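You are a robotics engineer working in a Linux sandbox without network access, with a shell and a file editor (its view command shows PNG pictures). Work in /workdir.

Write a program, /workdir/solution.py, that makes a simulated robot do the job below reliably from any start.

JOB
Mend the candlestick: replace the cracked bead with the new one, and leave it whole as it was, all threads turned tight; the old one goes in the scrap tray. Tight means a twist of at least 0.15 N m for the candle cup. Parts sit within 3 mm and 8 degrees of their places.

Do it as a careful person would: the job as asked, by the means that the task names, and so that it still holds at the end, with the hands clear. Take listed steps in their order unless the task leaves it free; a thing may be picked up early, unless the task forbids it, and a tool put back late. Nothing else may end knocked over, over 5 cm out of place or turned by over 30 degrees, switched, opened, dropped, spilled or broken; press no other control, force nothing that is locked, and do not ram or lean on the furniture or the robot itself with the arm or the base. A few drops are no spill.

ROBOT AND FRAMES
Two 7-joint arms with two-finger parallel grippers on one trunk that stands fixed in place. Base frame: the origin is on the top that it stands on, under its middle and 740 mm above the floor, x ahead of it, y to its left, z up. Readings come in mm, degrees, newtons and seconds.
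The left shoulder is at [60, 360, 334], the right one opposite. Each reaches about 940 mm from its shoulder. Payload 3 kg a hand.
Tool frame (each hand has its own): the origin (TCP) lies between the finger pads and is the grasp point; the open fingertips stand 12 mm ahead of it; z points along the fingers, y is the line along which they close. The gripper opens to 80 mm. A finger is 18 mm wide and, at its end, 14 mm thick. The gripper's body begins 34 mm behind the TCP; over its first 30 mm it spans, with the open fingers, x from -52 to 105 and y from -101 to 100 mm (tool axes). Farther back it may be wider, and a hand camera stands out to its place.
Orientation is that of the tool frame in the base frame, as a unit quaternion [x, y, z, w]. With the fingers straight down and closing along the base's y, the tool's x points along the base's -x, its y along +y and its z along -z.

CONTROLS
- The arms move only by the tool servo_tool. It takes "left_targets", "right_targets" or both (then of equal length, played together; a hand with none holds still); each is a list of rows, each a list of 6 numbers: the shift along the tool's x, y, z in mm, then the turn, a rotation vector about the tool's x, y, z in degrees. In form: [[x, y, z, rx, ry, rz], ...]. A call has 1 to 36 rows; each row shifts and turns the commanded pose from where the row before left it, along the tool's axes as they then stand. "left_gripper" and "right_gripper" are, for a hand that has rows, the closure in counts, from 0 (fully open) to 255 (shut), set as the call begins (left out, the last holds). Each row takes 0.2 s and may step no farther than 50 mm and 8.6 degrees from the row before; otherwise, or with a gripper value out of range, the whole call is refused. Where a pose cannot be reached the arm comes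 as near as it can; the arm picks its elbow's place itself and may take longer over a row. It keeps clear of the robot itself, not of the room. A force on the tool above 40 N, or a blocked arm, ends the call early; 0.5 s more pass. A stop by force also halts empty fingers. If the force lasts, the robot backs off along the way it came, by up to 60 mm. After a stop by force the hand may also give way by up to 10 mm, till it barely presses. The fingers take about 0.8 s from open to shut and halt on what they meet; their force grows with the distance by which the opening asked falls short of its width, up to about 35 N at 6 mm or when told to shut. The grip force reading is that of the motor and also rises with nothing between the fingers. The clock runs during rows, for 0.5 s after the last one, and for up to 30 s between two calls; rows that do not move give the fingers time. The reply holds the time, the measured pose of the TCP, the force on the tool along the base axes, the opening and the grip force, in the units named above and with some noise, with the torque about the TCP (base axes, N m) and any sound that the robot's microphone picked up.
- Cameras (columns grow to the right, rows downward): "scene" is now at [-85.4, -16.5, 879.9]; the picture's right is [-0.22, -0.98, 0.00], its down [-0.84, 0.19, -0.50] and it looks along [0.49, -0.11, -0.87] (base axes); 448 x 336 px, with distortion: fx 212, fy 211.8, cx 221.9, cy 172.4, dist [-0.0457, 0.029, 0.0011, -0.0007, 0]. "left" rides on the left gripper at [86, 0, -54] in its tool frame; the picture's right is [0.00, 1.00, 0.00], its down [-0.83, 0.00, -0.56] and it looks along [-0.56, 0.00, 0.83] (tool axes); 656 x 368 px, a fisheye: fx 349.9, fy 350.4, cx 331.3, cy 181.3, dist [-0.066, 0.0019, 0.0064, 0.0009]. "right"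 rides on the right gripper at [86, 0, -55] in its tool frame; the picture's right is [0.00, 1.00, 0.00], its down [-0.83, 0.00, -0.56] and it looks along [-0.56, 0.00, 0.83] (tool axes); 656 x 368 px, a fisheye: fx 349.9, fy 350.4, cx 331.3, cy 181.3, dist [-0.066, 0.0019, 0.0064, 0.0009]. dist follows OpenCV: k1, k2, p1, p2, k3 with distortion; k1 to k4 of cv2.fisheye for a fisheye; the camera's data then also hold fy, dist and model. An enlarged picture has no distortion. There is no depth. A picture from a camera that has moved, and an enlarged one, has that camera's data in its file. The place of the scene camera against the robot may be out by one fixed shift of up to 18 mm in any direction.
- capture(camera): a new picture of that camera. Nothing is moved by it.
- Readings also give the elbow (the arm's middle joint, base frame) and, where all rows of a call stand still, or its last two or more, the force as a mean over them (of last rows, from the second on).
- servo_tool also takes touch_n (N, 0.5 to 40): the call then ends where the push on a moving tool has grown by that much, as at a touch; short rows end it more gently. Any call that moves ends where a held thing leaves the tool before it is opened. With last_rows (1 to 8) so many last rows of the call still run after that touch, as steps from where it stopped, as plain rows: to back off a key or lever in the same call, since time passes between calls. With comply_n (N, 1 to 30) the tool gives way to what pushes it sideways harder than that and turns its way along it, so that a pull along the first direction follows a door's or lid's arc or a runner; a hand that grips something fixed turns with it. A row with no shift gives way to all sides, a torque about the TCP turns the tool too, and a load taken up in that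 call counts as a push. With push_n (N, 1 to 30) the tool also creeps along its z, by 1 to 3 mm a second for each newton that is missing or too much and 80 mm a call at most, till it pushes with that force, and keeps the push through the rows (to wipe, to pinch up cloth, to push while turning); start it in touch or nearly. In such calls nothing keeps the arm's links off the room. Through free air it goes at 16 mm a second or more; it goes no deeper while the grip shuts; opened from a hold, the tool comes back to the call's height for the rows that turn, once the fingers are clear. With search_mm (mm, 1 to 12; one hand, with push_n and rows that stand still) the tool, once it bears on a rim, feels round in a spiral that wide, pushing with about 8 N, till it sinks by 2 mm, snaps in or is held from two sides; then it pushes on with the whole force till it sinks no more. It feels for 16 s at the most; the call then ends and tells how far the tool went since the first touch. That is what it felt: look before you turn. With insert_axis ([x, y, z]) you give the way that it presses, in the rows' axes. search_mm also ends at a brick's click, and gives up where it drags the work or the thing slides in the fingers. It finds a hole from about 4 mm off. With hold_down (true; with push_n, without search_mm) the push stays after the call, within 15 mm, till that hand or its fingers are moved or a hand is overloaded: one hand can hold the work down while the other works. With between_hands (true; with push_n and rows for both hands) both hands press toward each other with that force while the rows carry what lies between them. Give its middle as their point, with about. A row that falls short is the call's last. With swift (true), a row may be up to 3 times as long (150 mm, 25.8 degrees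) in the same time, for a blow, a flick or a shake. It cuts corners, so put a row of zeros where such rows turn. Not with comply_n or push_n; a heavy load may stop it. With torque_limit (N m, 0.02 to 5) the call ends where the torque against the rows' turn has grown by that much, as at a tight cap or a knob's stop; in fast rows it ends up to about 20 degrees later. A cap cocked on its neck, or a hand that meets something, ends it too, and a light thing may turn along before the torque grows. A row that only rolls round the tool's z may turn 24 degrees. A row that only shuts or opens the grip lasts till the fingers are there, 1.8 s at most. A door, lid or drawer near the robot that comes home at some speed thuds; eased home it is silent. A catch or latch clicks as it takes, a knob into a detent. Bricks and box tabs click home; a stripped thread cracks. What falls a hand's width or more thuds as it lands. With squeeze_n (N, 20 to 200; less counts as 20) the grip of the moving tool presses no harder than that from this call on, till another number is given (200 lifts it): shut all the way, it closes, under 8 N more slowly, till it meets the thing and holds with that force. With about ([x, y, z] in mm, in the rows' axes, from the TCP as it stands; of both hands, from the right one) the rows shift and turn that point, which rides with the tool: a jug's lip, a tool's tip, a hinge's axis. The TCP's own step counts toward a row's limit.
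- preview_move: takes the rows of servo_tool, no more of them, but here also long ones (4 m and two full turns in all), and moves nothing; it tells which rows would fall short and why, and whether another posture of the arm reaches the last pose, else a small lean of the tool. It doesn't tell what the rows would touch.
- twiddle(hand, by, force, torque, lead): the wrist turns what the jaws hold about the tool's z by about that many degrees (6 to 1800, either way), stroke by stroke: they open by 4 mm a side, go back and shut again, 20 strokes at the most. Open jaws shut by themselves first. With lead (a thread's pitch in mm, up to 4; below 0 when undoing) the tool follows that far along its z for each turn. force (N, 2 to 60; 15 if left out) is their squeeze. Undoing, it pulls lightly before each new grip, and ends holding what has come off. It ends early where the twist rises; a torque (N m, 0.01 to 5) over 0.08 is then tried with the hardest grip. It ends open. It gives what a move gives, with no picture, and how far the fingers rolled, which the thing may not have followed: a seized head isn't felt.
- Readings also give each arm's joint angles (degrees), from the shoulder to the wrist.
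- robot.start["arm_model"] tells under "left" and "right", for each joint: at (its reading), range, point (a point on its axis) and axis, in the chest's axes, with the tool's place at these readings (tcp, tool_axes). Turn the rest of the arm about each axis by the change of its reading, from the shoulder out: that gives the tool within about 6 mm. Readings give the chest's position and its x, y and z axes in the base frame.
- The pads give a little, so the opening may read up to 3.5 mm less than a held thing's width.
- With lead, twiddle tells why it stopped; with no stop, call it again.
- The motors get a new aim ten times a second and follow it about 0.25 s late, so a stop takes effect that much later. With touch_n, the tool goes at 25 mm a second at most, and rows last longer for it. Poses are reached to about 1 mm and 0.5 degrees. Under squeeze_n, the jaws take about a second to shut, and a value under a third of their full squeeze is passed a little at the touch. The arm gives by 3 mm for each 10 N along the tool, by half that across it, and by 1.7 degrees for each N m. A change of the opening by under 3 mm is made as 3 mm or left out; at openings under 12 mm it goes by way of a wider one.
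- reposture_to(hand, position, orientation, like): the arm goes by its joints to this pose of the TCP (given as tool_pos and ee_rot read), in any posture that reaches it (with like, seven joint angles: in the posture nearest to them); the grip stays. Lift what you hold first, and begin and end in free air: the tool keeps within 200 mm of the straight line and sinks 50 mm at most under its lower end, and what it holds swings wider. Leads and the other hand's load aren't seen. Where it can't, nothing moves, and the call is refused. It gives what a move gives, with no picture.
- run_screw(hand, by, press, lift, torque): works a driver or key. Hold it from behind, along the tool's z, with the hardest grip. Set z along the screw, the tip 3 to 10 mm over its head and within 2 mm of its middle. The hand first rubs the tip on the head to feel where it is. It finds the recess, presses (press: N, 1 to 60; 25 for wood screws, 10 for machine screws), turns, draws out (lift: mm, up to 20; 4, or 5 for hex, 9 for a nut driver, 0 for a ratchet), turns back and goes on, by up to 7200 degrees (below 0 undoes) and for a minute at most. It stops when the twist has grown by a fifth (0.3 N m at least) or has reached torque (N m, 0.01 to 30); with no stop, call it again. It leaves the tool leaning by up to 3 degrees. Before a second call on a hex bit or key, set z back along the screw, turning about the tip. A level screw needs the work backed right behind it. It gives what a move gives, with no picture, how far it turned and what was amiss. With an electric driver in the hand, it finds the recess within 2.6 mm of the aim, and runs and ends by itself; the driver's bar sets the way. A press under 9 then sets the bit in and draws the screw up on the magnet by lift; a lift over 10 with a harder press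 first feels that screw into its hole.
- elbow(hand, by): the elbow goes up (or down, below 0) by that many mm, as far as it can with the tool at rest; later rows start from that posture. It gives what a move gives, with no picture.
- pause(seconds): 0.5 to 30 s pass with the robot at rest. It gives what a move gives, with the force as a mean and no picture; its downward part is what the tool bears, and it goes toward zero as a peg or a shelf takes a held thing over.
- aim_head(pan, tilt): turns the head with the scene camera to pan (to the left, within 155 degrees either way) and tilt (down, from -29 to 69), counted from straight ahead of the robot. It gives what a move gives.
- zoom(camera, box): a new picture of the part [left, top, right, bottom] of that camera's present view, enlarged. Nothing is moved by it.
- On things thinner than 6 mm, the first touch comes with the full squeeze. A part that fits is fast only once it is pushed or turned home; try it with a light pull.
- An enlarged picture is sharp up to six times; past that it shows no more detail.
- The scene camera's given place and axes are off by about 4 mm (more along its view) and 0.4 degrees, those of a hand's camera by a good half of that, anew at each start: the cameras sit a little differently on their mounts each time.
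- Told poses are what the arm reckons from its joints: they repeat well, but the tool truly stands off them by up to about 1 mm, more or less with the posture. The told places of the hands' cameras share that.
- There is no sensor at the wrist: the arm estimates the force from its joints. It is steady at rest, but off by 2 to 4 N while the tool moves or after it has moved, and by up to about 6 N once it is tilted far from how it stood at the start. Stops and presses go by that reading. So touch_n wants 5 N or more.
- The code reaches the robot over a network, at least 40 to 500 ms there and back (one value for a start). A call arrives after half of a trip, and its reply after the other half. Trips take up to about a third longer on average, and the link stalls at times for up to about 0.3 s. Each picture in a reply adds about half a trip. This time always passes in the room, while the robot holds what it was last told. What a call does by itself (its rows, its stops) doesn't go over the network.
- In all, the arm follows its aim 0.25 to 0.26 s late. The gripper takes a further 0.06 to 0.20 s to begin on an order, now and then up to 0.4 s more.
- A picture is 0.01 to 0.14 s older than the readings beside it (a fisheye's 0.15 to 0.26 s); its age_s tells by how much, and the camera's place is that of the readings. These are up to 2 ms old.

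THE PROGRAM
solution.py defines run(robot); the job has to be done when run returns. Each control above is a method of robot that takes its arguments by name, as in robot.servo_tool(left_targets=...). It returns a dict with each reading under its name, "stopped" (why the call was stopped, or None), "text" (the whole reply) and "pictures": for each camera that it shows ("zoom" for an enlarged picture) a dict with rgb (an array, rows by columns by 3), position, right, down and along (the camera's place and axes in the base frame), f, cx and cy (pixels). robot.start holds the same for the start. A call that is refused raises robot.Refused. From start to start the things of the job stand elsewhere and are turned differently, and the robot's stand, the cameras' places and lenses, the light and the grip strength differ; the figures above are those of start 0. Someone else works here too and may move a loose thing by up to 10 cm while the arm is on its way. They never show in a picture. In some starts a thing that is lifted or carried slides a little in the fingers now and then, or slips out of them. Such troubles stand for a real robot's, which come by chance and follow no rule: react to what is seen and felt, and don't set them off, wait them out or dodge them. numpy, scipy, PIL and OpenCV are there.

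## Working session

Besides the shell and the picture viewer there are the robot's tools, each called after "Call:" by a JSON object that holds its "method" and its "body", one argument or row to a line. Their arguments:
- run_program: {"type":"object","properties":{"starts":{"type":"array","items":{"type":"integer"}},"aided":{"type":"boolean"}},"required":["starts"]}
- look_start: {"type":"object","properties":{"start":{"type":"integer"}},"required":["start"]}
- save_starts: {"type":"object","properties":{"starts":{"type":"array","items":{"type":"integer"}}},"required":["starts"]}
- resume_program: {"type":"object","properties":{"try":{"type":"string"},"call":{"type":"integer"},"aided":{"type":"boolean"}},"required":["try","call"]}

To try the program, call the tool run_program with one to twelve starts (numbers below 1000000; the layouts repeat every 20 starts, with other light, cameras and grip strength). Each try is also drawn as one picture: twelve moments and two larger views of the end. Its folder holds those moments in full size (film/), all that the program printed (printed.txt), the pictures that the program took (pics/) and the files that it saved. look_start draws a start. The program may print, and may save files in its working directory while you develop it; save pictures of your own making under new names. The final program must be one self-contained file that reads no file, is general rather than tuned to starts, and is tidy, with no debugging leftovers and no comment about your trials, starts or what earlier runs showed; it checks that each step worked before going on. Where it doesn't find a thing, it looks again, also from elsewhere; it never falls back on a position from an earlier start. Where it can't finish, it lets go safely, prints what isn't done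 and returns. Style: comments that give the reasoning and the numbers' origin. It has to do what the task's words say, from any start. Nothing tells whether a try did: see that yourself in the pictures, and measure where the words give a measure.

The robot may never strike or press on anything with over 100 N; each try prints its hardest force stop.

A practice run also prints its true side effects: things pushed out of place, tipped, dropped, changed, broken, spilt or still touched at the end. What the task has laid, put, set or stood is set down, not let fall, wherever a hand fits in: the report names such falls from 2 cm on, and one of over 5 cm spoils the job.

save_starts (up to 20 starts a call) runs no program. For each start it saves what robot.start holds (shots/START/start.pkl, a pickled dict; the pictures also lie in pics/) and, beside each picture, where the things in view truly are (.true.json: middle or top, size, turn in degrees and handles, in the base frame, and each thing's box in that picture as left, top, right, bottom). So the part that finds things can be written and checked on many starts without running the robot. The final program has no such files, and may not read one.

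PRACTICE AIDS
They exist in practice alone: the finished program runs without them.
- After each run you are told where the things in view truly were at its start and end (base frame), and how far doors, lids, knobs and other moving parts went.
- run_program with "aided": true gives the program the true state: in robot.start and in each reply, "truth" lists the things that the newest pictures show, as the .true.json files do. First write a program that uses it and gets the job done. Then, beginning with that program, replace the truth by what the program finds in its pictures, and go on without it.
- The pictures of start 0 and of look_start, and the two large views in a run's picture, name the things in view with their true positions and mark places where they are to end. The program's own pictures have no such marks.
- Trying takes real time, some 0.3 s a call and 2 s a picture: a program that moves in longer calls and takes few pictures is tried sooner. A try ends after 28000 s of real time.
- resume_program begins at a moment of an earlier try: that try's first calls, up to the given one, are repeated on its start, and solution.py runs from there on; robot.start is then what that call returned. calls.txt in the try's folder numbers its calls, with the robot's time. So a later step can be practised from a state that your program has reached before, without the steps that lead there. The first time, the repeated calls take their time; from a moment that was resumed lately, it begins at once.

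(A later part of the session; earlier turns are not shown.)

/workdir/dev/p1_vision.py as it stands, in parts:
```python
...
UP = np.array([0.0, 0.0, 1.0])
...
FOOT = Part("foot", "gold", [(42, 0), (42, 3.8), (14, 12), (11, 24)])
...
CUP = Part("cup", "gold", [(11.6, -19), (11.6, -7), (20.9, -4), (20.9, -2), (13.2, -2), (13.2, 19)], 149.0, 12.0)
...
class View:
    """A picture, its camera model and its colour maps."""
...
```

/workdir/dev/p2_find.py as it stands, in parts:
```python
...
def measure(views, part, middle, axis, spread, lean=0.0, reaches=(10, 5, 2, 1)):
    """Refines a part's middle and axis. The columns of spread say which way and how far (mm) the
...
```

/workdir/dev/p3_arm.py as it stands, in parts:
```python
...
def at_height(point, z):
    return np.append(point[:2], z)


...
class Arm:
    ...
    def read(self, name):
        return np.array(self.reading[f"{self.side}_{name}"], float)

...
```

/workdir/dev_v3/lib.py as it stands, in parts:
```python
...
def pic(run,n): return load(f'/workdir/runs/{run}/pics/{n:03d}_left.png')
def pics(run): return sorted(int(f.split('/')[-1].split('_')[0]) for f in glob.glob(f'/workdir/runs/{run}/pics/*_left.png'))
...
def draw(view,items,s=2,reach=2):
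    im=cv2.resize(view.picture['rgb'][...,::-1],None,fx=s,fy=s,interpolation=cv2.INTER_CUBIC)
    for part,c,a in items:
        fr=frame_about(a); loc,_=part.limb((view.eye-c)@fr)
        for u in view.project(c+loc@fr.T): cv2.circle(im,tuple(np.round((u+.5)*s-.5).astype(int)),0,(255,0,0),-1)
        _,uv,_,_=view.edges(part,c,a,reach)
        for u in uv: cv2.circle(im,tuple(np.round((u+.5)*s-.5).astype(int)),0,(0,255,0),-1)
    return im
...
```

```bash
cd /workdir; cat dev/p5_steps.py; cat dev/stage.py dev/debug.py
```

```text
WHOLE = (NEW, YELLOW, CUP)
PITCH = 1.0  # of the cup's thread
LEAD_IN = 155.3  # the cup's height when it rests on the start of its thread; on the rod's tip it is 158
PUSH = 28.0  # the loose foot slips at 0.15 N m by its own weight, at about 0.4 N m under this push
FIRM = 22.0  # the most that is pressed without feedback: in a stiff posture it comes to 32 N
STEADY = 16.0  # this push keeps the foot in its place while the thread runs free
STEP = 6.0  # degrees; once the cup is down, each such step adds 0.07 N m
TIGHT = 0.22  # the 0.15 N m that are asked for, and the error of a mean of six readings
CLEAR = np.array([420.0, 0.0, 300.0])  # where the hand ends, 120 mm over the tallest thing
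PARKED = (35, -20, -75, 105, -20, 80, 0)  # the right arm leans away, the narrow side of its shoulder toward the work


class Job(Bench):
    """The steps of the job. Each one either does its part or raises a Setback."""

    def __init__(self, robot):
        super().__init__(robot)
        self.calibrated = self.scrapped = self.tight = self.done = False
        self.regrip = False  # the held part has to be set down and taken anew
        self.twists = []  # the torque as read after each clockwise turn of the cup

    # The hand

    def clasp(self):
        stopped = self.arm.grip(0)
        log("clasp", self.arm.width)
        if stopped or not self.gripping():
            raise Setback(stopped or "the fingers shut on nothing")

    def hold(self, part, middle, axis=UP):
        """Notes that the part that was seen at this pose is now in the fingers, which centre it."""
        middle = (middle - self.arm.position) @ self.arm.rotation
        self.held = Held(part, np.array([middle[0], self.off_centre, middle[2]]), axis @ self.arm.rotation)
        self.regrip = False
        self.loose.pop(part, None)
        if part in self.stack:
            self.stack.remove(part)

    def release(self):
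        self.held = None
        if self.arm.grip(OPEN):  # a stop by force halts the fingers too
            self.checked(self.arm.grip(OPEN))

    def held_middle(self):
        return self.arm.position + self.arm.rotation @ self.held.middle

    def calibrate(self):
        """Finds how the hand camera really sits from views of the foot and cup all round. The
        told pose is off by up to 4 mm, and the beads pass over the rod with only 1 mm to spare."""
        self.hover()
        low, high = self.wrist_range()
        views = []
        for heading in np.linspace(high - (high - low) / 9, low, 3):
            self.checked(self.arm.roll_to(heading, opening=OPEN))
            views.append(self.watch_stick())
        self.reach(at_height(self.stick, CUP.seat + CUP.ahead), facing(yaw_of(self.arm.rotation)))
        views.append(self.look())

        def scene(x):
            for view in views:
                view.remount(x[:6])
            return [(view, part, self.stick + [*x[6:], part.seat], UP) for view in views for part in (FOOT, CUP)]

        x, shares = fit_outlines(scene, np.array([3, 3, 4, 0.3, 0.3, 0.3, 10, 10]))
        log("mount", x, shares)
        if min(shares) < 0.35:
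            raise Setback("the views of the candlestick do not agree")
        self.mount, self.stick = x[:6], self.stick + [*x[6:], 0]
        self.calibrated = True

    # Parts on the table

    def pick(self, part):
        middle, axis, view = self.locate(part)

        def cost(rotation):
            """A part that lies is gripped so that tilting the hand can stand it up."""
            own = axis @ rotation
            left = angle(facing(0, np.clip(plumb_tilt(own), *TILTS)) @ own, UP)
            return left + 10 * (not self.sits_well(part, part.ahead * UP, own))

        rotation = self.plan(middle, part.ahead, (0, TILTS[1], -25, TILTS[0]), part, cost)
        # Aslant, 6 mm keep the fingertips' corners off the table and the cup's flange between the pads.
        ahead = part.ahead if angle(axis @ rotation, -UP) < 1 else 6.0
        lean = 0.1 if part.colour == "gold" and axis[2] < 0.99 else 0.0
        views = [view]
        for above in (70, 0):
            point = self.tcp_for(middle, rotation, ahead) + above * UP
            if above:
                self.travel(point, rotation, opening=OPEN)
            else:
                self.reach(point, rotation)
            # Views from several heights give the place by parallax, to about 0.3 mm.
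            views.append(self.look())
            middle, axis, share = measure(views, part, middle, axis, np.diag([5, 5, 2]), lean, (5, 2, 1))
            log("pick", part.name, middle, axis, share)
            if share < 0.2:  # close up and in a tray's shade, most of a bead's rim looks grey
                raise Setback(f"the {part.name} is not where it lay")
        self.arm.settle(self.tcp_for(middle, rotation, ahead), rotation)
        self.clasp()
        self.hold(part, middle, axis)

    def set_down(self, place):
        """Sets the held part down, as nearly upright as the hand can tilt, and sees where it stays."""
        part = self.held.part
        tilt = np.clip(plumb_tilt(self.held.axis), *TILTS)
        # The lesser tilts are for a tray, whose rim the gripper's body has to clear.
        tilts = sorted({tilt, max(tilt, -40), max(tilt, -35)})
        rotation = self.plan(at_height(place, self.floor(place) + part.half), self.held.middle[2], tilts)

        def resting():
            middle = at_height(place, self.floor(place) + part.lift(rotation @ self.held.axis))
            return middle - rotation @ self.held.middle

        self.travel(resting() + 45 * UP, rotation)  # over anything that may have come to lie there
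        slack = 18  # a part that can't be made out in the fingers is set down by touch alone
        with suppress(Setback):
            self.see_held(self.look())
            slack = 6
        # The force reading may feign a touch, but hardly twice. A stop comes 0.3 s late, so the end is slow.
        for gap, pace in ((4, 5), (4, 5), (-5, 1.2)):
            if self.arm.position[2] > resting()[2] + gap + 2:
                self.arm.move((resting() + gap * UP, rotation), pace=pace, touch_n=7)
                self.checked(None)
                log("lowered", self.arm.position - resting(), self.arm.read("wrist_force"))
        if self.arm.position[2] > resting()[2] + slack:
            raise Setback(f"something is under the {part.name}")
        self.loose[part] = self.held_middle()
        self.release()
        self.rise()
        self.locate(part)

    def discard(self):
        self.rise()
        near = self.scrap[0] if self.scrap else None
        _, self.scrap = self.search("scrap tray", near, lambda view: find_tray(view, True))
        if near is not None and flat(self.scrap[0] - near) < 25:  # else it may be partly out of view: the next step looks again
            self.set_down(self.scrap[0])
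            self.scrapped = tray_gap(self.scrap, self.loose[CRACKED]) < -10

    # Parts on the rod

    def take_off(self, part):
        self.hover()
        # From above, the rod's tip would meet the palm before the pads got round the cracked bead.
        tilt, ahead = (-50, 4.0) if part is CRACKED else (0, part.ahead)
        rotation = self.plan(at_height(self.stick, part.seat), ahead, (tilt,), FOOT)
        self.travel(self.tcp_for(at_height(self.stick, part.seat + 55), rotation, ahead), rotation, opening=OPEN)
        self.watch_stick()
        middle = at_height(self.stick, part.seat)
        self.reach(self.tcp_for(middle, rotation, ahead), rotation)
        self.arm.settle(self.tcp_for(middle, rotation, ahead), rotation)
        self.clasp()
        self.hold(part, middle)
        self.rise(ROD_TOP + part.half + 25, pace=10)
        self.see_held(self.look())

    def upright(self, rotation):
        """The rotation, leaned so that the held part's axis is plumb."""
        axis = rotation @ self.held.axis
        return turn(unit(np.cross(axis, UP) + 1e-12) * angle(axis, UP)) @ rotation

    def thread(self, rotation):
        """Lowers the held part over the rod's tip, as far as it goes. Returns whether it went on."""
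        part = self.held.part

        def pose(height):
            aim = self.upright(rotation)
            return at_height(self.stick, height) - aim @ self.held.middle, aim

        self.travel(*pose(ROD_TOP + part.half + 7))
        self.see_held(self.watch_stick())
        self.arm.settle(*pose(ROD_TOP + part.half + 4))
        # A bead goes to its seat, or till the rod's tip is 2.5 mm from the palm; it slides the rest.
        by_palm = ROD_TOP - (PALM - 2.5 + self.held.middle[2]) / abs(self.held.axis[2])
        home, slack = (LEAD_IN, 1.2) if part is CUP else (max(part.seat, by_palm), 3.0)
        # 12 N push a part that is up to 2 mm off down the tip's chamfer; else the hand feels round.
        stopped = self.arm.move(pose(max(by_palm, home - 8)), pace=3, touch_n=12)
        self.checked(None)
        log("thread", self.held_middle() - self.stick, home, stopped and stopped[:70])
        if self.held_middle()[2] > home + slack:
            self.arm.play([STILL] * 2, push_n=12, search_mm=4, insert_axis=(-UP @ self.arm.rotation).tolist())
            self.checked(None)
            self.arm.press(-12)
            log("felt", self.held_middle() - self.stick)
        self.watch_stick()
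        return self.held_middle()[2] < home + slack and flat(self.held_middle() - self.stick) < 5

    def put_on(self):
        part = self.held.part
        self.see_held(self.hover())
        if not self.sits_well(*self.held):
            return
        if part is CUP:
            low, high = self.wrist_range()
            rotation = facing(self.arm.bearing(self.stick) + high)
        else:
            rotation = self.plan(at_height(self.stick, part.seat + 10), part.ahead, (plumb_tilt(self.held.axis),), FOOT)
        if not (self.thread(rotation) or self.thread(rotation)):
            raise Setback(f"the {part.name} does not go on the rod")
        self.held = None
        self.stack.append(part)
        if part is CUP:
            # Only its thread holds the cup, so it gets its first stroke before the fingers open.
            self.stroke(high - low, 6)
            if self.comes_off():
                raise Setback("the cup's thread did not take")
        self.release()
        if part is not CUP and self.on_rod(self.hover(), part, part.seat) is None:
            raise Setback(f"the {part.name} is not on its seat")

    # The cup's thread

    def wrist_range(self):
        """The headings between which the hand, now over the candlestick, can roll clear of the robot."""
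        def free(heading):
            rotation = facing(self.arm.bearing(self.stick) + heading)
            return self.arm.can_reach([(at_height(self.stick, z), rotation) for z in (TRAVEL, CUP.seat + CUP.ahead)])

        low, high = (next(filter(free, order), 0) for order in (HEADINGS, reversed(HEADINGS)))
        if high - low < 75:
            raise OutOfReach("the hand has no room to turn the cup")
        return low, high

    def cup_height(self, view, expected):
        height = self.on_rod(view, CUP, expected)
        if height is None:
            raise Setback("the cup is not on the rod")
        return height

    def come_to_cup(self):
        """Brings the open fingers round the cup. Returns its height and the wrist's range."""
        height = self.cup_height(self.hover(), (CUP.seat + LEAD_IN) / 2)
        low, high = self.wrist_range()
        rotation = facing(yaw_of(self.arm.rotation))
        self.reach(self.tcp_for(at_height(self.stick, height), rotation, CUP.ahead), rotation)
        return height, low, high

    def take_cup(self, heading, height):
        """Winds the open hand back to a heading and grips the cup, wherever the last stroke has
        left the foot. Returns the cup's height."""
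        self.checked(self.arm.roll_to(heading, opening=OPEN))
        height = self.cup_height(self.watch_stick(), height)
        rotation = facing(self.arm.bearing(self.stick) + heading)
        self.arm.settle(self.tcp_for(at_height(self.stick, height), rotation, CUP.ahead), rotation)
        self.clasp()
        return height

    def roll_cup(self, rows, **options):
        return self.arm.play(rows, about=[0, self.off_centre, 0], **options)

    def stroke(self, degrees, push):
        """Turns the cup, clockwise above nought, leaning on it so that the foot stays put."""
        self.checked(self.arm.press(push))
        self.checked(self.roll_cup(roll_rows(degrees, min(23.5, abs(degrees) / 6))))
        if degrees > 0:
            self.twists.append(self.arm.read("torque")[2])
        log("stroke", degrees, self.arm.read("wrist_force"), self.arm.read("torque")[2])
        self.checked(self.arm.press(PITCH * degrees / 360 / GIVE - push))

    def comes_off(self):
        """Tries the cup with a pull of 5 mm. If it is free, and so now held, the bead under it stays
        behind; if not, either the arm gives or the whole candlestick comes along."""
        before = self.arm.position[2]
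        self.checked(self.arm.play([[0, 0, -1, 0, 0, 0]] * 5 + [STILL]))
        bead = self.on_rod(self.look(), YELLOW, YELLOW.seat + 2) or YELLOW.seat
        free = (self.arm.position[2] - before) - (bead - YELLOW.seat) > 2.5
        log("pull", self.arm.position[2] - before, bead, self.arm.read("wrist_force"))
        if free:
            self.hold(CUP, self.arm.position + self.arm.rotation @ [0, 0, CUP.ahead])
        else:
            self.checked(self.arm.play([[0, 0, 1.25, 0, 0, 0]] * 4))
        return free

    def unscrew(self):
        height, low, high = self.come_to_cup()
        for strokes in range(12 * 360 // (high - low)):  # twice the turns that the thread has
            height = self.take_cup(low, height)
            # A cup that has dropped back onto the rod may be loose already, and would drag the foot round.
            if strokes == 0 and height > LEAD_IN - 0.7 and self.comes_off():
                break
            if height < CUP.seat + 1:  # it may still be tight, so the turn begins slowly and under a firm push
                self.stroke(-45, FIRM)
            self.stroke(self.arm.heading() - high, STEADY)
            height += PITCH * (high - low) / 360
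            if height > LEAD_IN - 1 and self.comes_off():
                break
            self.release()
        else:
            raise Setback("the cup does not come off")
        self.rise(pace=8)
        self.see_held(self.watch_stick())

    def twist(self):
        """How much the last six readings exceed those of the free thread. Each is off by about
        0.09 N m, anew after each move, so only a mean over several steps tells."""
        return np.mean(self.twists[-6:]) - np.median(self.twists[:-6]) if len(self.twists) > 11 else 0.0

    def tighten(self, span):
        """Turns the gripped cup step by step under the whole push, till it is fast or the wrist is at its end."""
        self.checked(self.arm.press(FIRM))
        for _ in range(int(span / STEP)):
            self.checked(self.roll_cup([[0, 0, 0, 0, 0, STEP]], push_n=PUSH))
            self.twists.append(self.arm.read("torque")[2])
            log("step", self.arm.heading(), self.twists[-1], self.twist(), self.arm.read("wrist_force"), self.arm.position)
            if self.twist() > TIGHT:
                break
        self.checked(self.arm.press(-PUSH))
        log("eased", self.arm.read("wrist_force"))

    def screw_down(self):
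        height, low, high = self.come_to_cup()
        slow = 0  # degrees turned in steps
        for _ in range(12 * 360 // (high - low)):
            expected, height = height, self.take_cup(high, height)
            # The height is seen to about 0.3 mm, which is 110 degrees: so much is left for the steps.
            free = min(high - low, 360 * (height - CUP.seat) / PITCH - 130)
            if free > 60 and height < expected + 0.6:
                self.stroke(free, STEADY)
                height -= PITCH * free / 360
            else:
                self.tighten(high - low)
                slow += high - low
            self.release()
            if slow and self.twist() > TIGHT:
                self.tight = self.cup_height(self.watch_stick(), height) < CUP.seat + 2
                log("twist", self.twist(), self.tight)
                if not self.tight:  # fast, but not down: it is cocked, and has to be started anew
                    self.unscrew()
                return
            if slow > 800 and height < CUP.seat + 0.45:
                raise Unfinished("the foot slips before the cup is tight")
        raise Setback("the cup does not go down")

    # The whole job

    def inspect(self):
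        """A last look at the scrap tray and at the candlestick."""
        place, _, _ = self.locate(CRACKED)
        self.scrapped = tray_gap(self.scrap, place) < -10
        height = self.on_rod(self.hover(), CUP, CUP.seat)
        self.tight = height is not None and height < CUP.seat + 2
        self.done = self.scrapped and self.tight

    def step(self):
        """Does what comes next, going by where the parts are."""
        missing = [part for part in WHOLE if part not in self.stack]
        if not self.calibrated:
            self.calibrate()
        elif self.held and self.held.part is CRACKED:
            self.discard()
        elif self.held and self.held.part is missing[0] and not self.regrip and self.sits_well(*self.held):
            self.put_on()
        elif self.held:
            self.set_down(self.free_spot())
        elif CRACKED in self.stack and CUP in self.stack:
            self.unscrew()
        elif CRACKED in self.stack:
            self.take_off(self.stack[-1])
        elif not self.scrapped:
            self.pick(CRACKED)
        elif missing:
            self.pick(missing[0])
        elif not self.tight:
            self.screw_down()
        else:
            self.inspect()

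    def take_stock(self):
        """After a setback: frees the hand, and sees where the candlestick and the part in question are."""
        self.shunned.append(self.arm.heading())
        if self.held and self.gripping():
            self.regrip = True
            self.rise(pace=10)
            self.hover()
            return
        lost = self.held and self.held.part
        if lost:
            self.loose[lost] = self.held_middle()
            if all(part.seat < lost.seat for part in self.stack) and flat(self.loose[lost] - self.stick) < 30:
                self.stack.append(lost)  # it may well have fallen onto the rod
        self.release()
        self.arm.call("pause", seconds=2)  # for what has fallen to come to rest
        self.rise()
        view = self.hover()
        if self.calibrated and self.stack:
            top = self.stack[-1]
            if self.on_rod(view, top, (top.seat + LEAD_IN) / 2 if top is CUP else top.seat) is None:
                lost = self.stack.pop()
                self.loose[lost] = self.stick
            else:
                self.loose.pop(top, None)
        if lost in self.loose:
            self.locate(lost)

    def mend(self):
        self.survey()
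        with suppress(self.robot.Refused):  # it has no part in the job, and only makes room
            Arm(self.robot, "right").fold(PARKED)
        setbacks, shaken = 0, False
        for _ in range(90):  # 14 steps do it when nothing goes wrong
            try:
                if shaken:
                    self.take_stock()
                else:
                    self.step()
                    if not self.held:
                        self.shunned = []
                shaken = False
            except (Setback, self.robot.Refused, ValueError) as why:  # the last is a fit that has run wild
                print(f"Setback: {why}")
                log("SETBACK", repr(why))
                shaken = True
                setbacks += 7 if "blocked" in str(why) else 1  # an arm that meets the room doesn't keep trying
            if self.done or setbacks > 20:
                break
        if not self.done:
            raise Unfinished("too much has gone wrong")

    def withdraw(self):
        """Sets down what is still in the hand, and takes the hand clear."""
        with suppress(Setback, Unfinished, self.robot.Refused):
            if self.held and self.gripping():
                self.set_down(self.free_spot())
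        with suppress(Setback, self.robot.Refused):
            if self.held and self.gripping():
                self.arm.move((at_height(self.arm.position, 12), self.arm.rotation), pace=5, touch_n=6)
            self.release()
            self.travel(CLEAR, self.plan(CLEAR))

    def undone(self):
        left = [f"the {part.name} is not on the rod" for part in WHOLE if part not in self.stack]
        left += ["the cracked bead is not in the scrap tray"] * (not self.scrapped)
        return "; ".join(left + ["the cup is not tight"] * (not self.tight)) or "the last check"


def run(robot):
    job = Job(robot)
    try:
        job.mend()
        print("The candlestick is mended.")
    except Unfinished as why:
        print(f"Stopped, since {why}. Not done: {job.undone()}.")
    finally:
        job.withdraw()


# ---- test build only: lets parts go on purpose, to try the recoveries ----
_init = Job.__init__
def _staged_init(self, robot):
    _init(self, robot)
    rng = np.random.default_rng(int(robot.start["pictures"]["scene"]["rgb"].sum()))
    # (part, which time it is in the hand, path length after which it is let go)
    todo = [[p, int(rng.integers(1, n + 1)), float(rng.uniform(15, 150))] for p, n in ((CUP, 2), (YELLOW, 2), (CRACKED, 1), (NEW, 1)) if rng.random() < 0.7]
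    log("STAGE", [(p.name, k, d) for p, k, d in todo])
    state = {"count": {}, "path": 0.0}
    hold, play = self.hold, self.arm.play
    def staged_hold(part, *a):
        hold(part, *a)
        state["count"][part] = state["count"].get(part, 0) + 1
        state["path"] = 0.0
    def staged_play(rows, opening=None, **options):
        due = [t for t in todo if self.held and t[0] is self.held.part and t[1] == state["count"][t[0]]]
        if due and not options:
            rows = np.asarray(rows, float)
            path = state["path"] + np.cumsum(np.linalg.norm(rows[:, :3], axis=1))
            state["path"] = path[-1]
            if path[-1] > due[0][2]:
                k = int(np.argmax(path > due[0][2])) + 1
                todo.remove(due[0])
                play(rows[:k])
                play([STILL], opening=50)
                log("STAGED DROP", self.held.part.name, self.arm.position)
                self.arm.reading["stopped"] = "the held thing left the tool"
                return self.arm.reading["stopped"]
        return play(rows, opening, **options)
    self.hold, self.arm.play = staged_hold, staged_play
Job.__init__ = _staged_init


# ---- debug harness (not part of the final program) ----
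import time as _time
_LAST = {}
def _fmt(v):
    if isinstance(v, (np.ndarray, list, tuple)):
        return "[" + " ".join(_fmt(x) for x in v) + "]"
    if isinstance(v, (float, np.floating)):
        return f"{v:.2f}"
    return str(v)
def log(*a):
    t = ""
    if "truth" in _LAST:
        T = {x["name"]: x for x in _LAST["truth"] if "centre" in x}
        t = " ||" + "".join(f" {k}{[int(v) for v in T[n]['centre']]}y{T[n]['yaw']:.0f}" + (f"t{T[n]['tilt']}" if T[n]["tilt"] else "")
                            for k, n in (("F", "candlestick foot"), ("C", "candle cup"), ("Y", "large yellow bead"), ("K", "cracked bead"), ("N", "new bead")) if n in T).replace(" ", " ").replace(", ", ",")
    with open("log.txt", "a") as f:
        f.write(f"{_LAST.get('n', 0)} {_LAST.get('time_s', 0)} " + " ".join(_fmt(x) for x in a) + t + "\n")
class _Spy:
    def __init__(self, robot):
        self._r, self.start, self.Refused = robot, robot.start, robot.Refused
    def __getattr__(self, name):
        def call(**given):
            reply = getattr(self._r, name)(**given)
            _LAST["n"] = _LAST.get("n", 0) + 1
            if name == "preview_move":
                if "fall short" in reply["text"]: log("veto", reply["text"][26:130])
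                return reply
            _LAST.update(reply)
            if "search_mm" in given: log("search:", reply["text"].split("time_s")[0][:400].replace("\n", " "))
            odd = [l[:160] for l in reply["text"].split("\n") if any(w in l for w in ("heard", "out of reach", "short by", "left the tool", "passed its limit", "blocked"))]
            if odd: log("!!", name, odd, reply.get("left_joint angles"))
            return reply
        return call
_run = run
def run(robot):
    _run(_Spy(robot))
    print("cpu", round(_time.process_time(), 1))
```

```bash
cd /workdir; for s in 40 50; do echo "=== $s"; cat runs/018_start$s/printed.txt | head -40; grep -v "veto\| plan \| clasp \| step \| stroke " runs/018_start$s/log.txt | sed 's/||.*//' | cut -c1-220 | head -70; done
```

```text
=== 40
Stopped, since the cracked bead was not found. Not done: the new bead is not on the rod; the yellow bead is not on the rod; the cup is not on the rod; the cracked bead is not in the scrap tray; the cup is not tight.
cpu 4.1
0 0 STAGE [[yellow bead 2 130.49] [new bead 1 98.97]]
2 0 survey 400.00 [403.51 -72.37 0.00] [[424.00 128.00 0.00] 126] [[308.00 -296.00 0.00] 120] [302.87 -294.80 20.00] 
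19 15.4 mount [-0.65 -0.61 -3.84 -0.03 0.11 0.06 1.48 -1.55] [0.79 0.74 0.77 0.78 0.78 0.73 0.82 0.80] 
22 16.8 on_rod cup [0.07 0.05 148.50] 0.74 
27 20.5 on_rod cup [0.01 -0.04 149.31] 0.79 
40 36.8 on_rod cup [0.10 0.01 149.92] 0.79 
53 53.1 on_rod cup [0.11 0.06 150.40] 0.80 
63 66.2 on_rod cup [-0.06 -0.06 151.55] 0.79 
73 79.4 on_rod cup [-0.12 -0.08 151.47] 0.80 
83 92.4 on_rod cup [0.02 -0.04 152.93] 0.77 
93 105.6 on_rod cup [-0.01 -0.06 153.76] 0.80 
101 115.3 on_rod yellow bead [0.21 -0.59 120.60] 0.61 
101 115.3 pull 2.10 120.60 [-0.80 -0.20 -5.10] 
105 121.2 on_rod cup [0.08 -0.01 154.27] 0.83 
114 131.7 on_rod yellow bead [0.00 -0.45 120.99] 0.61 
114 131.7 pull 3.10 120.99 [-0.60 0.20 -6.20] 
118 137.6 on_rod cup [0.06 -0.02 155.23] 0.82 
124 145.8 on_rod yellow bead [-0.67 -0.21 117.76] 0.65 
124 145.8 pull 5.40 117.76 [-1.90 -0.20 0.30] 
126 147.3 held cup [[-0.00 -0.21 11.28] [-0.07 -0.14] 0.71] [[-0.29 -0.25 11.46] [1.48 -0.00] 0.70] 
129 150.9 held cup [[-0.01 -0.17 11.33] [-0.06 -0.14] 0.70] [[-0.27 -0.19 11.51] [1.60 0.07] 0.70] 
130 153.7 lowered [-0.23 0.35 4.05] [0.00 0.80 0.90] 
131 155.6 lowered [-0.03 -0.05 0.65] [-0.50 0.30 2.70] 
136 159.8 sight cup [199.68 -90.56 18.97] [0.00 0.00 1.00] 0.99 [0.99] 
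146 170.2 held yellow bead [[0.17 -0.09 2.52] [0.32 0.12] 0.98] [[0.45 -0.10 2.35] [-0.45 0.23] 0.99] 
149 174.1 held yellow bead [[0.18 -0.16 3.91] [0.32 0.12] 0.92] [[1.52 -0.19 3.13] [1.14 0.57] 0.95] 
150 176.6 lowered [0.09 -0.23 4.27] [-1.00 0.80 2.10] 
151 178.5 lowered [0.29 0.07 -0.53] [-0.80 0.90 2.50] 
156 182.7 sight yellow bead [228.21 -1.20 12.00] [0.00 0.00 1.00] 1.00 [0.39 1.00] 
169 197.7 held cracked bead [[-0.18 -0.22 3.16] [43.94 -0.27] 0.60] [[-2.12 -0.11 5.02] [43.94 -0.27] 0.89] 
176 204.3 held cracked bead [[-2.11 -0.11 4.91] [43.94 -0.27] 0.89] [[-1.58 -0.10 4.55] [43.94 -0.27] 0.89] 
177 207.1 lowered [-0.42 -0.26 4.93] [-2.30 -0.20 2.10] 
178 209.5 lowered [0.58 0.84 -1.87] [-2.70 0.20 3.20] 
183 214.3 not seen cracked bead [416.60 120.85 195.00] 
186 216.3 not seen cracked bead [416.60 120.85 260.00] 
189 219.7 not seen cracked bead [416.60 120.85 260.00] 
192 222.3 not seen cracked bead [200.00 -60.00 260.00] 
195 224.7 not seen cracked bead [400.00 -200.00 260.00] 
198 227.5 not seen cracked bead [400.00 150.00 260.00] 
201 230.7 not seen cracked bead [200.00 -60.00 260.00] 
204 233.1 not seen cracked bead [400.00 -200.00 260.00] 
207 235.9 not seen cracked bead [400.00 150.00 260.00] 
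=== 50
Setback: the views of the candlestick do not agree
Setback: the views of the candlestick do not agree
Setback: the views of the candlestick do not agree
Setback: the views of the candlestick do not agree
Setback: the views of the candlestick do not agree
Setback: the views of the candlestick do not agree
Setback: the views of the candlestick do not agree
Setback: the views of the candlestick do not agree
Setback: the views of the candlestick do not agree
Setback: the views of the candlestick do not agree
Setback: the views of the candlestick do not agree
Setback: the views of the candlestick do not agree
Setback: the views of the candlestick do not agree
Setback: the views of the candlestick do not agree
Setback: the views of the candlestick do not agree
Setback: the views of the candlestick do not agree
Setback: the views of the candlestick do not agree
Setback: the views of the candlestick do not agree
Setback: the views of the candlestick do not agree
Setback: the views of the candlestick do not agree
Setback: the views of the candlestick do not agree
Stopped, since too much has gone wrong. Not done: the new bead is not on the rod; the cracked bead is not in the scrap tray; the cup is not tight.
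cpu 9.6
0 0 STAGE [[cup 2 73.84] [yellow bead 1 53.67] [cracked bead 1 62.12] [new bead 1 132.80]]
2 0 survey 508.00 [185.78 -12.39 0.00] [[340.00 172.00 0.00] 66] [[312.00 -304.00 0.00] 12] [313.85 -309.62 20.00] 
19 22.3 mount [-1.02 -0.93 1.31 -0.19 0.07 0.07 0.34 0.66] [0.78 0.74 0.79 0.19 0.77 0.74 0.81 0.80] 
19 22.3 SETBACK Setback('the views of the candlestick do not agree') 
38 46.4 mount [-0.99 -0.94 1.19 -0.21 0.08 0.06 0.24 0.57] [0.78 0.74 0.73 0.17 0.78 0.75 0.81 0.79] 
38 46.4 SETBACK Setback('the views of the candlestick do not agree') 
57 69.9 mount [-1.00 -1.13 1.29 -0.23 0.08 0.07 0.21 0.58] [0.78 0.73 0.70 0.20 0.78 0.74 0.81 0.79] 
57 69.9 SETBACK Setback('the views of the candlestick do not agree') 
76 93.8 mount [-0.87 -0.92 1.18 -0.21 0.07 0.07 0.24 0.63] [0.77 0.75 0.74 0.18 0.78 0.73 0.80 0.79] 
76 93.8 SETBACK Setback('the views of the candlestick do not agree') 
95 117.6 mount [-0.99 -0.95 1.15 -0.21 0.09 0.06 0.14 0.57] [0.78 0.74 0.78 0.22 0.78 0.73 0.80 0.78] 
95 117.6 SETBACK Setback('the views of the candlestick do not agree') 
114 141.2 mount [-0.79 -0.72 1.36 -0.17 0.07 0.05 0.19 0.79] [0.78 0.73 0.73 0.21 0.78 0.74 0.81 0.79] 
114 141.2 SETBACK Setback('the views of the candlestick do not agree') 
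133 165.2 mount [-0.99 -1.13 1.04 -0.21 0.09 0.08 0.24 0.50] [0.77 0.73 0.79 0.20 0.78 0.74 0.81 0.78] 
133 165.2 SETBACK Setback('the views of the candlestick do not agree') 
152 189.0 mount [-1.07 -1.06 1.24 -0.21 0.11 0.07 0.14 0.39] [0.78 0.74 0.71 0.19 0.78 0.74 0.81 0.77] 
152 189.0 SETBACK Setback('the views of the candlestick do not agree') 
171 213.0 mount [-0.92 -0.94 1.17 -0.19 0.08 0.07 0.28 0.64] [0.78 0.74 0.75 0.22 0.79 0.75 0.79 0.78] 
171 213.0 SETBACK Setback('the views of the candlestick do not agree') 
190 237.0 mount [-0.95 -0.92 1.15 -0.21 0.09 0.06 0.11 0.81] [0.78 0.74 0.79 0.23 0.78 0.74 0.80 0.79] 
190 237.0 SETBACK Setback('the views of the candlestick do not agree') 
209 260.7 mount [-1.03 -1.11 1.16 -0.24 0.10 0.06 0.11 0.72] [0.78 0.75 0.78 0.22 0.78 0.74 0.81 0.77] 
209 260.7 SETBACK Setback('the views of the candlestick do not agree') 
228 284.3 mount [-0.92 -0.92 1.26 -0.20 0.07 0.06 0.27 0.60] [0.78 0.74 0.76 0.22 0.78 0.75 0.80 0.79] 
228 284.3 SETBACK Setback('the views of the candlestick do not agree') 
247 308.4 mount [-1.03 -0.94 1.19 -0.20 0.08 0.08 0.24 0.83] [0.77 0.74 0.78 0.22 0.78 0.73 0.81 0.78] 
247 308.4 SETBACK Setback('the views of the candlestick do not agree') 
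266 332.1 mount [-1.02 -1.12 1.03 -0.25 0.09 0.08 0.16 0.62] [0.77 0.74 0.78 0.21 0.77 0.75 0.81 0.77] 
266 332.1 SETBACK Setback('the views of the candlestick do not agree') 
285 356.0 mount [-0.86 -1.14 1.14 -0.24 0.07 0.06 0.30 0.68] [0.79 0.74 0.79 0.21 0.78 0.75 0.81 0.78] 
285 356.0 SETBACK Setback('the views of the candlestick do not agree') 
304 379.6 mount [-0.88 -0.99 1.18 -0.22 0.07 0.08 0.18 0.73] [0.78 0.74 0.77 0.18 0.78 0.75 0.81 0.77] 
304 379.6 SETBACK Setback('the views of the candlestick do not agree') 
323 403.7 mount [-1.17 -0.98 1.22 -0.21 0.10 0.08 0.19 0.73] [0.78 0.75 0.79 0.22 0.78 0.74 0.79 0.78] 
323 403.7 SETBACK Setback('the views of the candlestick do not agree') 
342 427.4 mount [-1.00 -1.00 1.19 -0.21 0.09 0.07 0.29 0.67] [0.78 0.74 0.78 0.21 0.78 0.73 0.81 0.79] 
342 427.4 SETBACK Setback('the views of the candlestick do not agree') 
361 451.4 mount [-0.90 -0.99 1.20 -0.22 0.07 0.06 0.27 0.77] [0.78 0.74 0.77 0.21 0.78 0.74 0.81 0.79] 
361 451.4 SETBACK Setback('the views of the candlestick do not agree') 
380 475.1 mount [-1.05 -1.11 1.19 -0.23 0.07 0.08 0.30 0.62] [0.78 0.73 0.75 0.21 0.77 0.75 0.80 0.78] 
380 475.1 SETBACK Setback('the views of the candlestick do not agree') 
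399 498.6 mount [-0.97 -0.81 1.31 -0.20 0.08 0.05 0.12 0.77] [0.77 0.74 0.76 0.19 0.79 0.74 0.81 0.77] 
399 498.6 SETBACK Setback('the views of the candlestick do not agree') 
```

```bash
cd /workdir; cat dev/lib.py; cat dev/ed.py; cat dev/sheet.py
```

```text
import sys,glob,json,numpy as np,cv2
sys.path.insert(0,'/workdir/dev')
from cam import load
def log(*a): pass
for f in ('p1_vision','p2_find','p3_arm','p4_job'): exec(open(f'/workdir/dev/{f}.py').read())
def pic(run,n): return load(f'/workdir/runs/{run}/pics/{n:03d}_left.png')
def pics(run): return sorted(int(f.split('/')[-1].split('_')[0]) for f in glob.glob(f'/workdir/runs/{run}/pics/*_left.png'))
def mount_of(run):
    l=[l for l in open(f'/workdir/runs/{run}/log.txt') if ' mount ' in l][-1]
    return np.array(l.split('[')[1].split(']')[0].split(),float)[:6]
def draw(view,items,s=2,reach=2):
    im=cv2.resize(view.picture['rgb'][...,::-1],None,fx=s,fy=s,interpolation=cv2.INTER_CUBIC)
    for part,c,a in items:
        fr=frame_about(a); loc,_=part.limb((view.eye-c)@fr)
        for u in view.project(c+loc@fr.T): cv2.circle(im,tuple(np.round((u+.5)*s-.5).astype(int)),0,(255,0,0),-1)
        _,uv,_,_=view.edges(part,c,a,reach)
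        for u in uv: cv2.circle(im,tuple(np.round((u+.5)*s-.5).astype(int)),0,(0,255,0),-1)
    return im
import pickle
def tool_pose(run,view):
    st=load(f'/workdir/runs/{run}/pics/000_left.png'); S=pickle.load(open(f'/workdir/shots/{int(run.split("start")[1])%20}/start.pkl','rb'))
    R0=Rotation.from_quat(S['left_ee_rot']).as_matrix(); ax=camera_axes(st); tic=((np.array(S['left_tool_pos'])-st['position'])@ax, ax.T@R0)
    ax=camera_axes(view.picture); return view.picture['position']+ax@tic[0], ax@tic[1]
def sub(p, old, new):
    p='/workdir/dev/'+p; s=open(p).read(); assert s.count(old)==1, (p, old[:60], s.count(old)); open(p,'w').write(s.replace(old,new))
def between(p, a, b, new):
    p='/workdir/dev/'+p; s=open(p).read(); i=s.index(a); j=s.index(b,i); open(p,'w').write(s[:i]+new+s[j:])
import sys,cv2,numpy as np
# sheet.py out run pic1 pic2 ... [--crop x0,y0,x1,y1] [--cols n] [--scale s]
a=sys.argv[1:]; crop=None; cols=2; scale=1
def opt(n):
    global a
    if n in a:
        i=a.index(n); v=a[i+1]; a=a[:i]+a[i+2:]; return v
c=opt('--crop'); crop=c and list(map(int,c.split(','))); cols=int(opt('--cols') or 2); scale=float(opt('--scale') or 1)
out,run=a[:2]; ims=[]
for n in a[2:]:
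    if '_start' in n: run=n; continue
    im=cv2.imread(f'/workdir/runs/{run}/pics/{n if "_" in n else n+"_left"}.png')
    if crop: im=im[crop[1]:crop[3],crop[0]:crop[2]]
    im=cv2.resize(im,None,fx=scale,fy=scale,interpolation=cv2.INTER_CUBIC); cv2.putText(im,n,(3,14),0,.5,(255,255,255)); ims.append(im)
h=max(i.shape[0] for i in ims); w=max(i.shape[1] for i in ims)
ims=[cv2.copyMakeBorder(i,0,h-i.shape[0],0,w-i.shape[1],0) for i in ims]
while len(ims)%cols: ims.append(0*ims[0])
cv2.imwrite(out,np.vstack([np.hstack(ims[i:i+cols]) for i in range(0,len(ims),cols)]))
```

```bash
cd /workdir; ls runs/018_start40/pics | grep png | tail -16; ls runs/018_start50/pics | grep png | head -12; cat > /tmp/a.py <<'E'
exec(open('/workdir/dev/lib.py').read())
P=pics('018_start40'); print(P[-12:])
P2=pics('018_start50'); print(P2[:8])
E
python3 /tmp/a.py
```

```text
174_left.png
181_left.png
185_left.png
188_left.png
196_left.png
200_left.png
204_left.png
211_left.png
215_left.png
218_left.png
221_left.png
224_left.png
227_left.png
231_left.png
234_left.png
237_left.png
000_left.png
000_right.png
000_scene.png
001_scene.png
002_zoom.png
007_left.png
010_left.png
015_left.png
017_left.png
020_left.png
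022_left.png
029_left.png
[196, 200, 204, 211, 215, 218, 221, 224, 227, 231, 234, 237]
[0, 7, 10, 15, 17, 20, 22, 29]
```

```bash
cd /workdir; python3 dev/sheet.py /tmp/s1.png 018_start40 211 215 218 221 018_start50 010 015 017 020 022 --cols 3
```

```text
(no output)
```

View /tmp/s1.png

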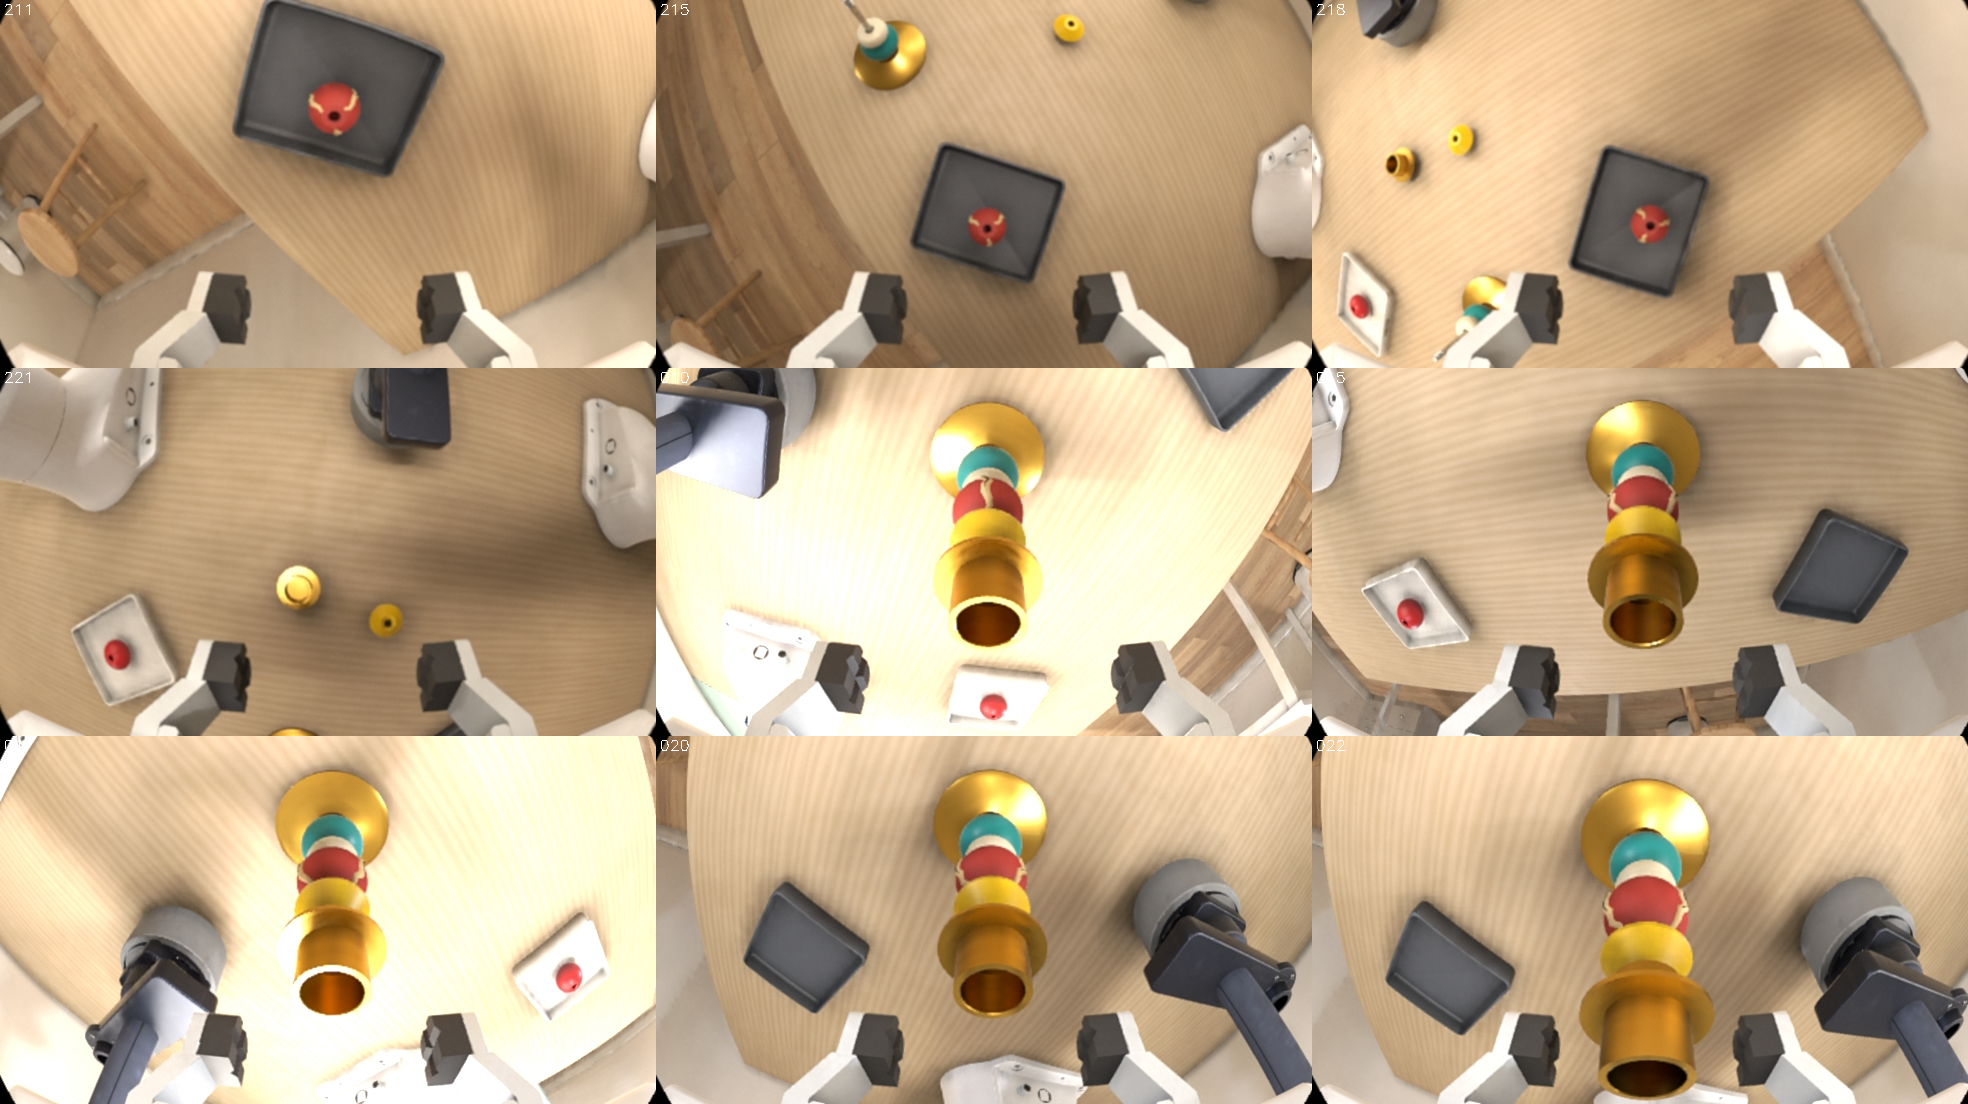

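```bash
cd /workdir; cat dev/cam.py; for d in runs/01[5-8]*; do echo -n "$d "; grep " survey " $d/log.txt | cut -d' ' -f4; done | awk '{split($1,a,"start"); print a[2]%20, $1, $2}' | sort -n | awk '{printf "%s ", $0; if (NR%3==0) print ""}'; ls shots | head -50
```

```text
import numpy as np, cv2, json, pickle
def load(path):
    d={k:np.array(v) if isinstance(v,list) else v for k,v in json.load(open(path.replace('.png','.json'))).items()}
    d['rgb']=cv2.imread(path)[...,::-1].copy(); return d
def project(pic,P):
    P=np.asarray(P,float)-pic['position']
    x,y,z=P@pic['right'],P@pic['down'],P@pic['along']
    m=pic.get('model')
    if m=='fisheye':
        r=np.hypot(x,y)+1e-9; t=np.arctan2(r,z); k=pic['dist']; t2=t*t
        s=t*(1+t2*(k[0]+t2*(k[1]+t2*(k[2]+t2*k[3]))))/r; x,y=x*s,y*s
    else:
        x,y=x/z,y/z
        if m=='radial':
            k1,k2,p1,p2,k3=pic['dist']; r2=x*x+y*y; s=1+r2*(k1+r2*(k2+r2*k3))
            x,y=x*s+2*p1*x*y+p2*(r2+2*x*x),y*s+p1*(r2+2*y*y)+2*p2*x*y
    return np.stack([pic['cx']+pic['f']*x,pic['cy']+pic.get('fy',pic['f'])*y],-1)
def rectify(pic,c,w,z0,z1,s=5,grid=True):
    d=np.array([c[0],c[1],0])-pic['position']*[1,1,0]; d/=np.linalg.norm(d); e=np.array([d[1],-d[0],0])
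    u=np.arange(-w*s,w*s+1)/s; z=np.arange(z1*s,z0*s-1,-1)/s
    P=np.array([c[0],c[1],0])+u[None,:,None]*e+z[:,None,None]*np.array([0,0,1.])
    m=project(pic,P).astype(np.float32); im=cv2.remap(pic['rgb'][...,::-1],m[...,0],m[...,1],cv2.INTER_CUBIC)
    if grid:
        for zz in range(int(np.ceil(z0/10)*10),z1+1,10):
            y=int((z1-zz)*s); im[min(y,im.shape[0]-1),::3]=0; cv2.putText(im,str(zz),(0,y-2),0,.4,(0,0,0))
        for uu in range(-int(w/10)*10,w+1,10): im[::3,int((uu+w)*s)]=0
    return im
0 runs/017_start20 560.00 0 runs/018_start40 400.00 1 runs/017_start21 568.00 
1 runs/018_start41 560.00 2 runs/017_start22 512.00 2 runs/018_start42 508.00 
3 runs/017_start23 556.00 3 runs/018_start43 560.00 4 runs/016_start4 444.00 
4 runs/017_start24 436.00 5 runs/016_start5 564.00 5 runs/018_start45 540.00 
6 runs/016_start6 508.00 7 runs/016_start7 572.00 7 runs/018_start47 544.00 
8 runs/016_start8 564.00 8 runs/018_start48 536.00 9 runs/016_start9 548.00 
10 runs/018_start50 508.00 11 runs/016_start11 568.00 12 runs/016_start12 556.00 
12 runs/018_start52 556.00 13 runs/017_start33 544.00 14 runs/017_start34 560.00 
15 runs/017_start35 556.00 15 runs/018_start55 560.00 16 runs/016_start16 504.00 
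16 runs/017_start16 504.00 16 runs/018_start56 524.00 17 runs/015_start17 runs/015_start3 
17 runs/016_start17 544.00 17 runs/017_start37 548.00 17 runs/018_start57 552.00 
18 runs/017_start38 548.00 19 runs/016_start19 560.00 19 runs/017_start19 560.00 
0
1
10
11
12
13
14
15
16
17
18
19
2
3
4
5
6
7
8
9grep: runs/015_start17/log.txt: No such file or directory
grep: runs/015_start3/log.txt: No such file or directory
```

```bash
cd /workdir; python3 dev/sheet.py /tmp/s1.png 018_start40 001_scene 018_start50 001_scene 017_start20 001_scene --cols 3 --scale 1.4
```

```text
(no output)
```

View /tmp/s1.png

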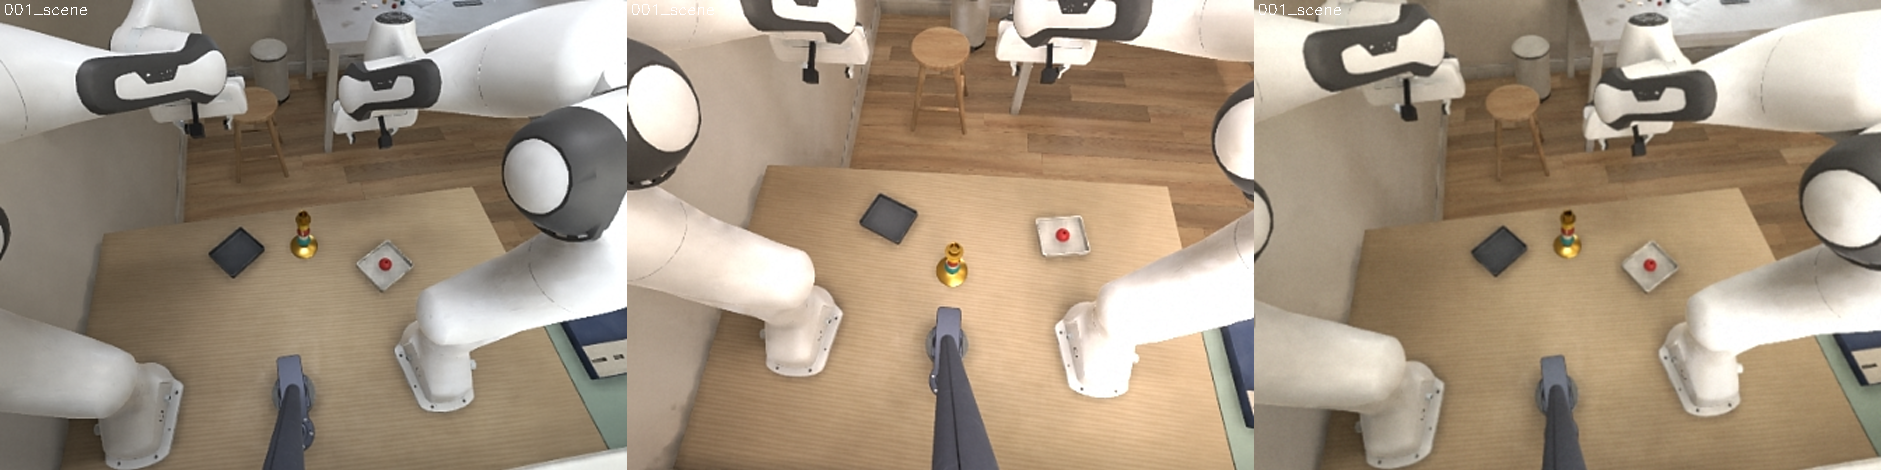

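```bash
cd /workdir; cat > /tmp/a.py <<'E'
exec(open('/workdir/dev/lib.py').read())
run='018_start50'
m=np.array([-1.02,-0.93,1.31,-0.19,0.07,0.07])
w=View(pic(run,7)).wood; print('wood',w)
ims=[]
for n in (7,10,15,17):
    v=View(pic(run,n),w,m); print(n, View(pic(run,n)).wood)
    st=np.array([185.78,-12.39,0])
    p,_,s=measure([v],FOOT,st,UP,np.diag([30,30,0]),reaches=(20,10,4,2,1))
    c,_,s2=measure([v],CUP,at_height(p,149),UP,np.diag([.15,.15,3]),reaches=(5,2,1))
    print(n,p,s,c,s2)
    im=draw(v,[(FOOT,p,UP),(CUP,at_height(p,149),UP)],s=3)
    ims.append(im[:960,700:1300])
cv2.imwrite('/tmp/s1.png',np.hstack(ims[1:]))
E
python3 /tmp/a.py
```

```text
wood [253.913   231.40613 189.06844]
7 [253.913   231.40613 189.06844]
7 [193.27843675  -3.3142451    0.        ] 0.7876106194690266 [193.28466087  -3.29444273 148.94690166] 0.48648648648648646
10 [254.63037 254.26257 213.97748]
10 [193.40965938  -3.39460427   0.        ] 0.747787610619469 [193.39326721  -3.42595184 147.58739427] 0.2857142857142857
15 [182.6532  156.561   123.31027]
15 [193.51068695  -3.32062224   0.        ] 0.7787610619469026 [193.49514207  -3.33029892 148.77710505] 0.7385620915032679
17 [254.58386 254.36635 215.97676]
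17 [193.55212472  -3.26557072   0.        ] 0.7920353982300885 [193.53081547  -3.26394651 146.99253428] 0.3289473684210526
```

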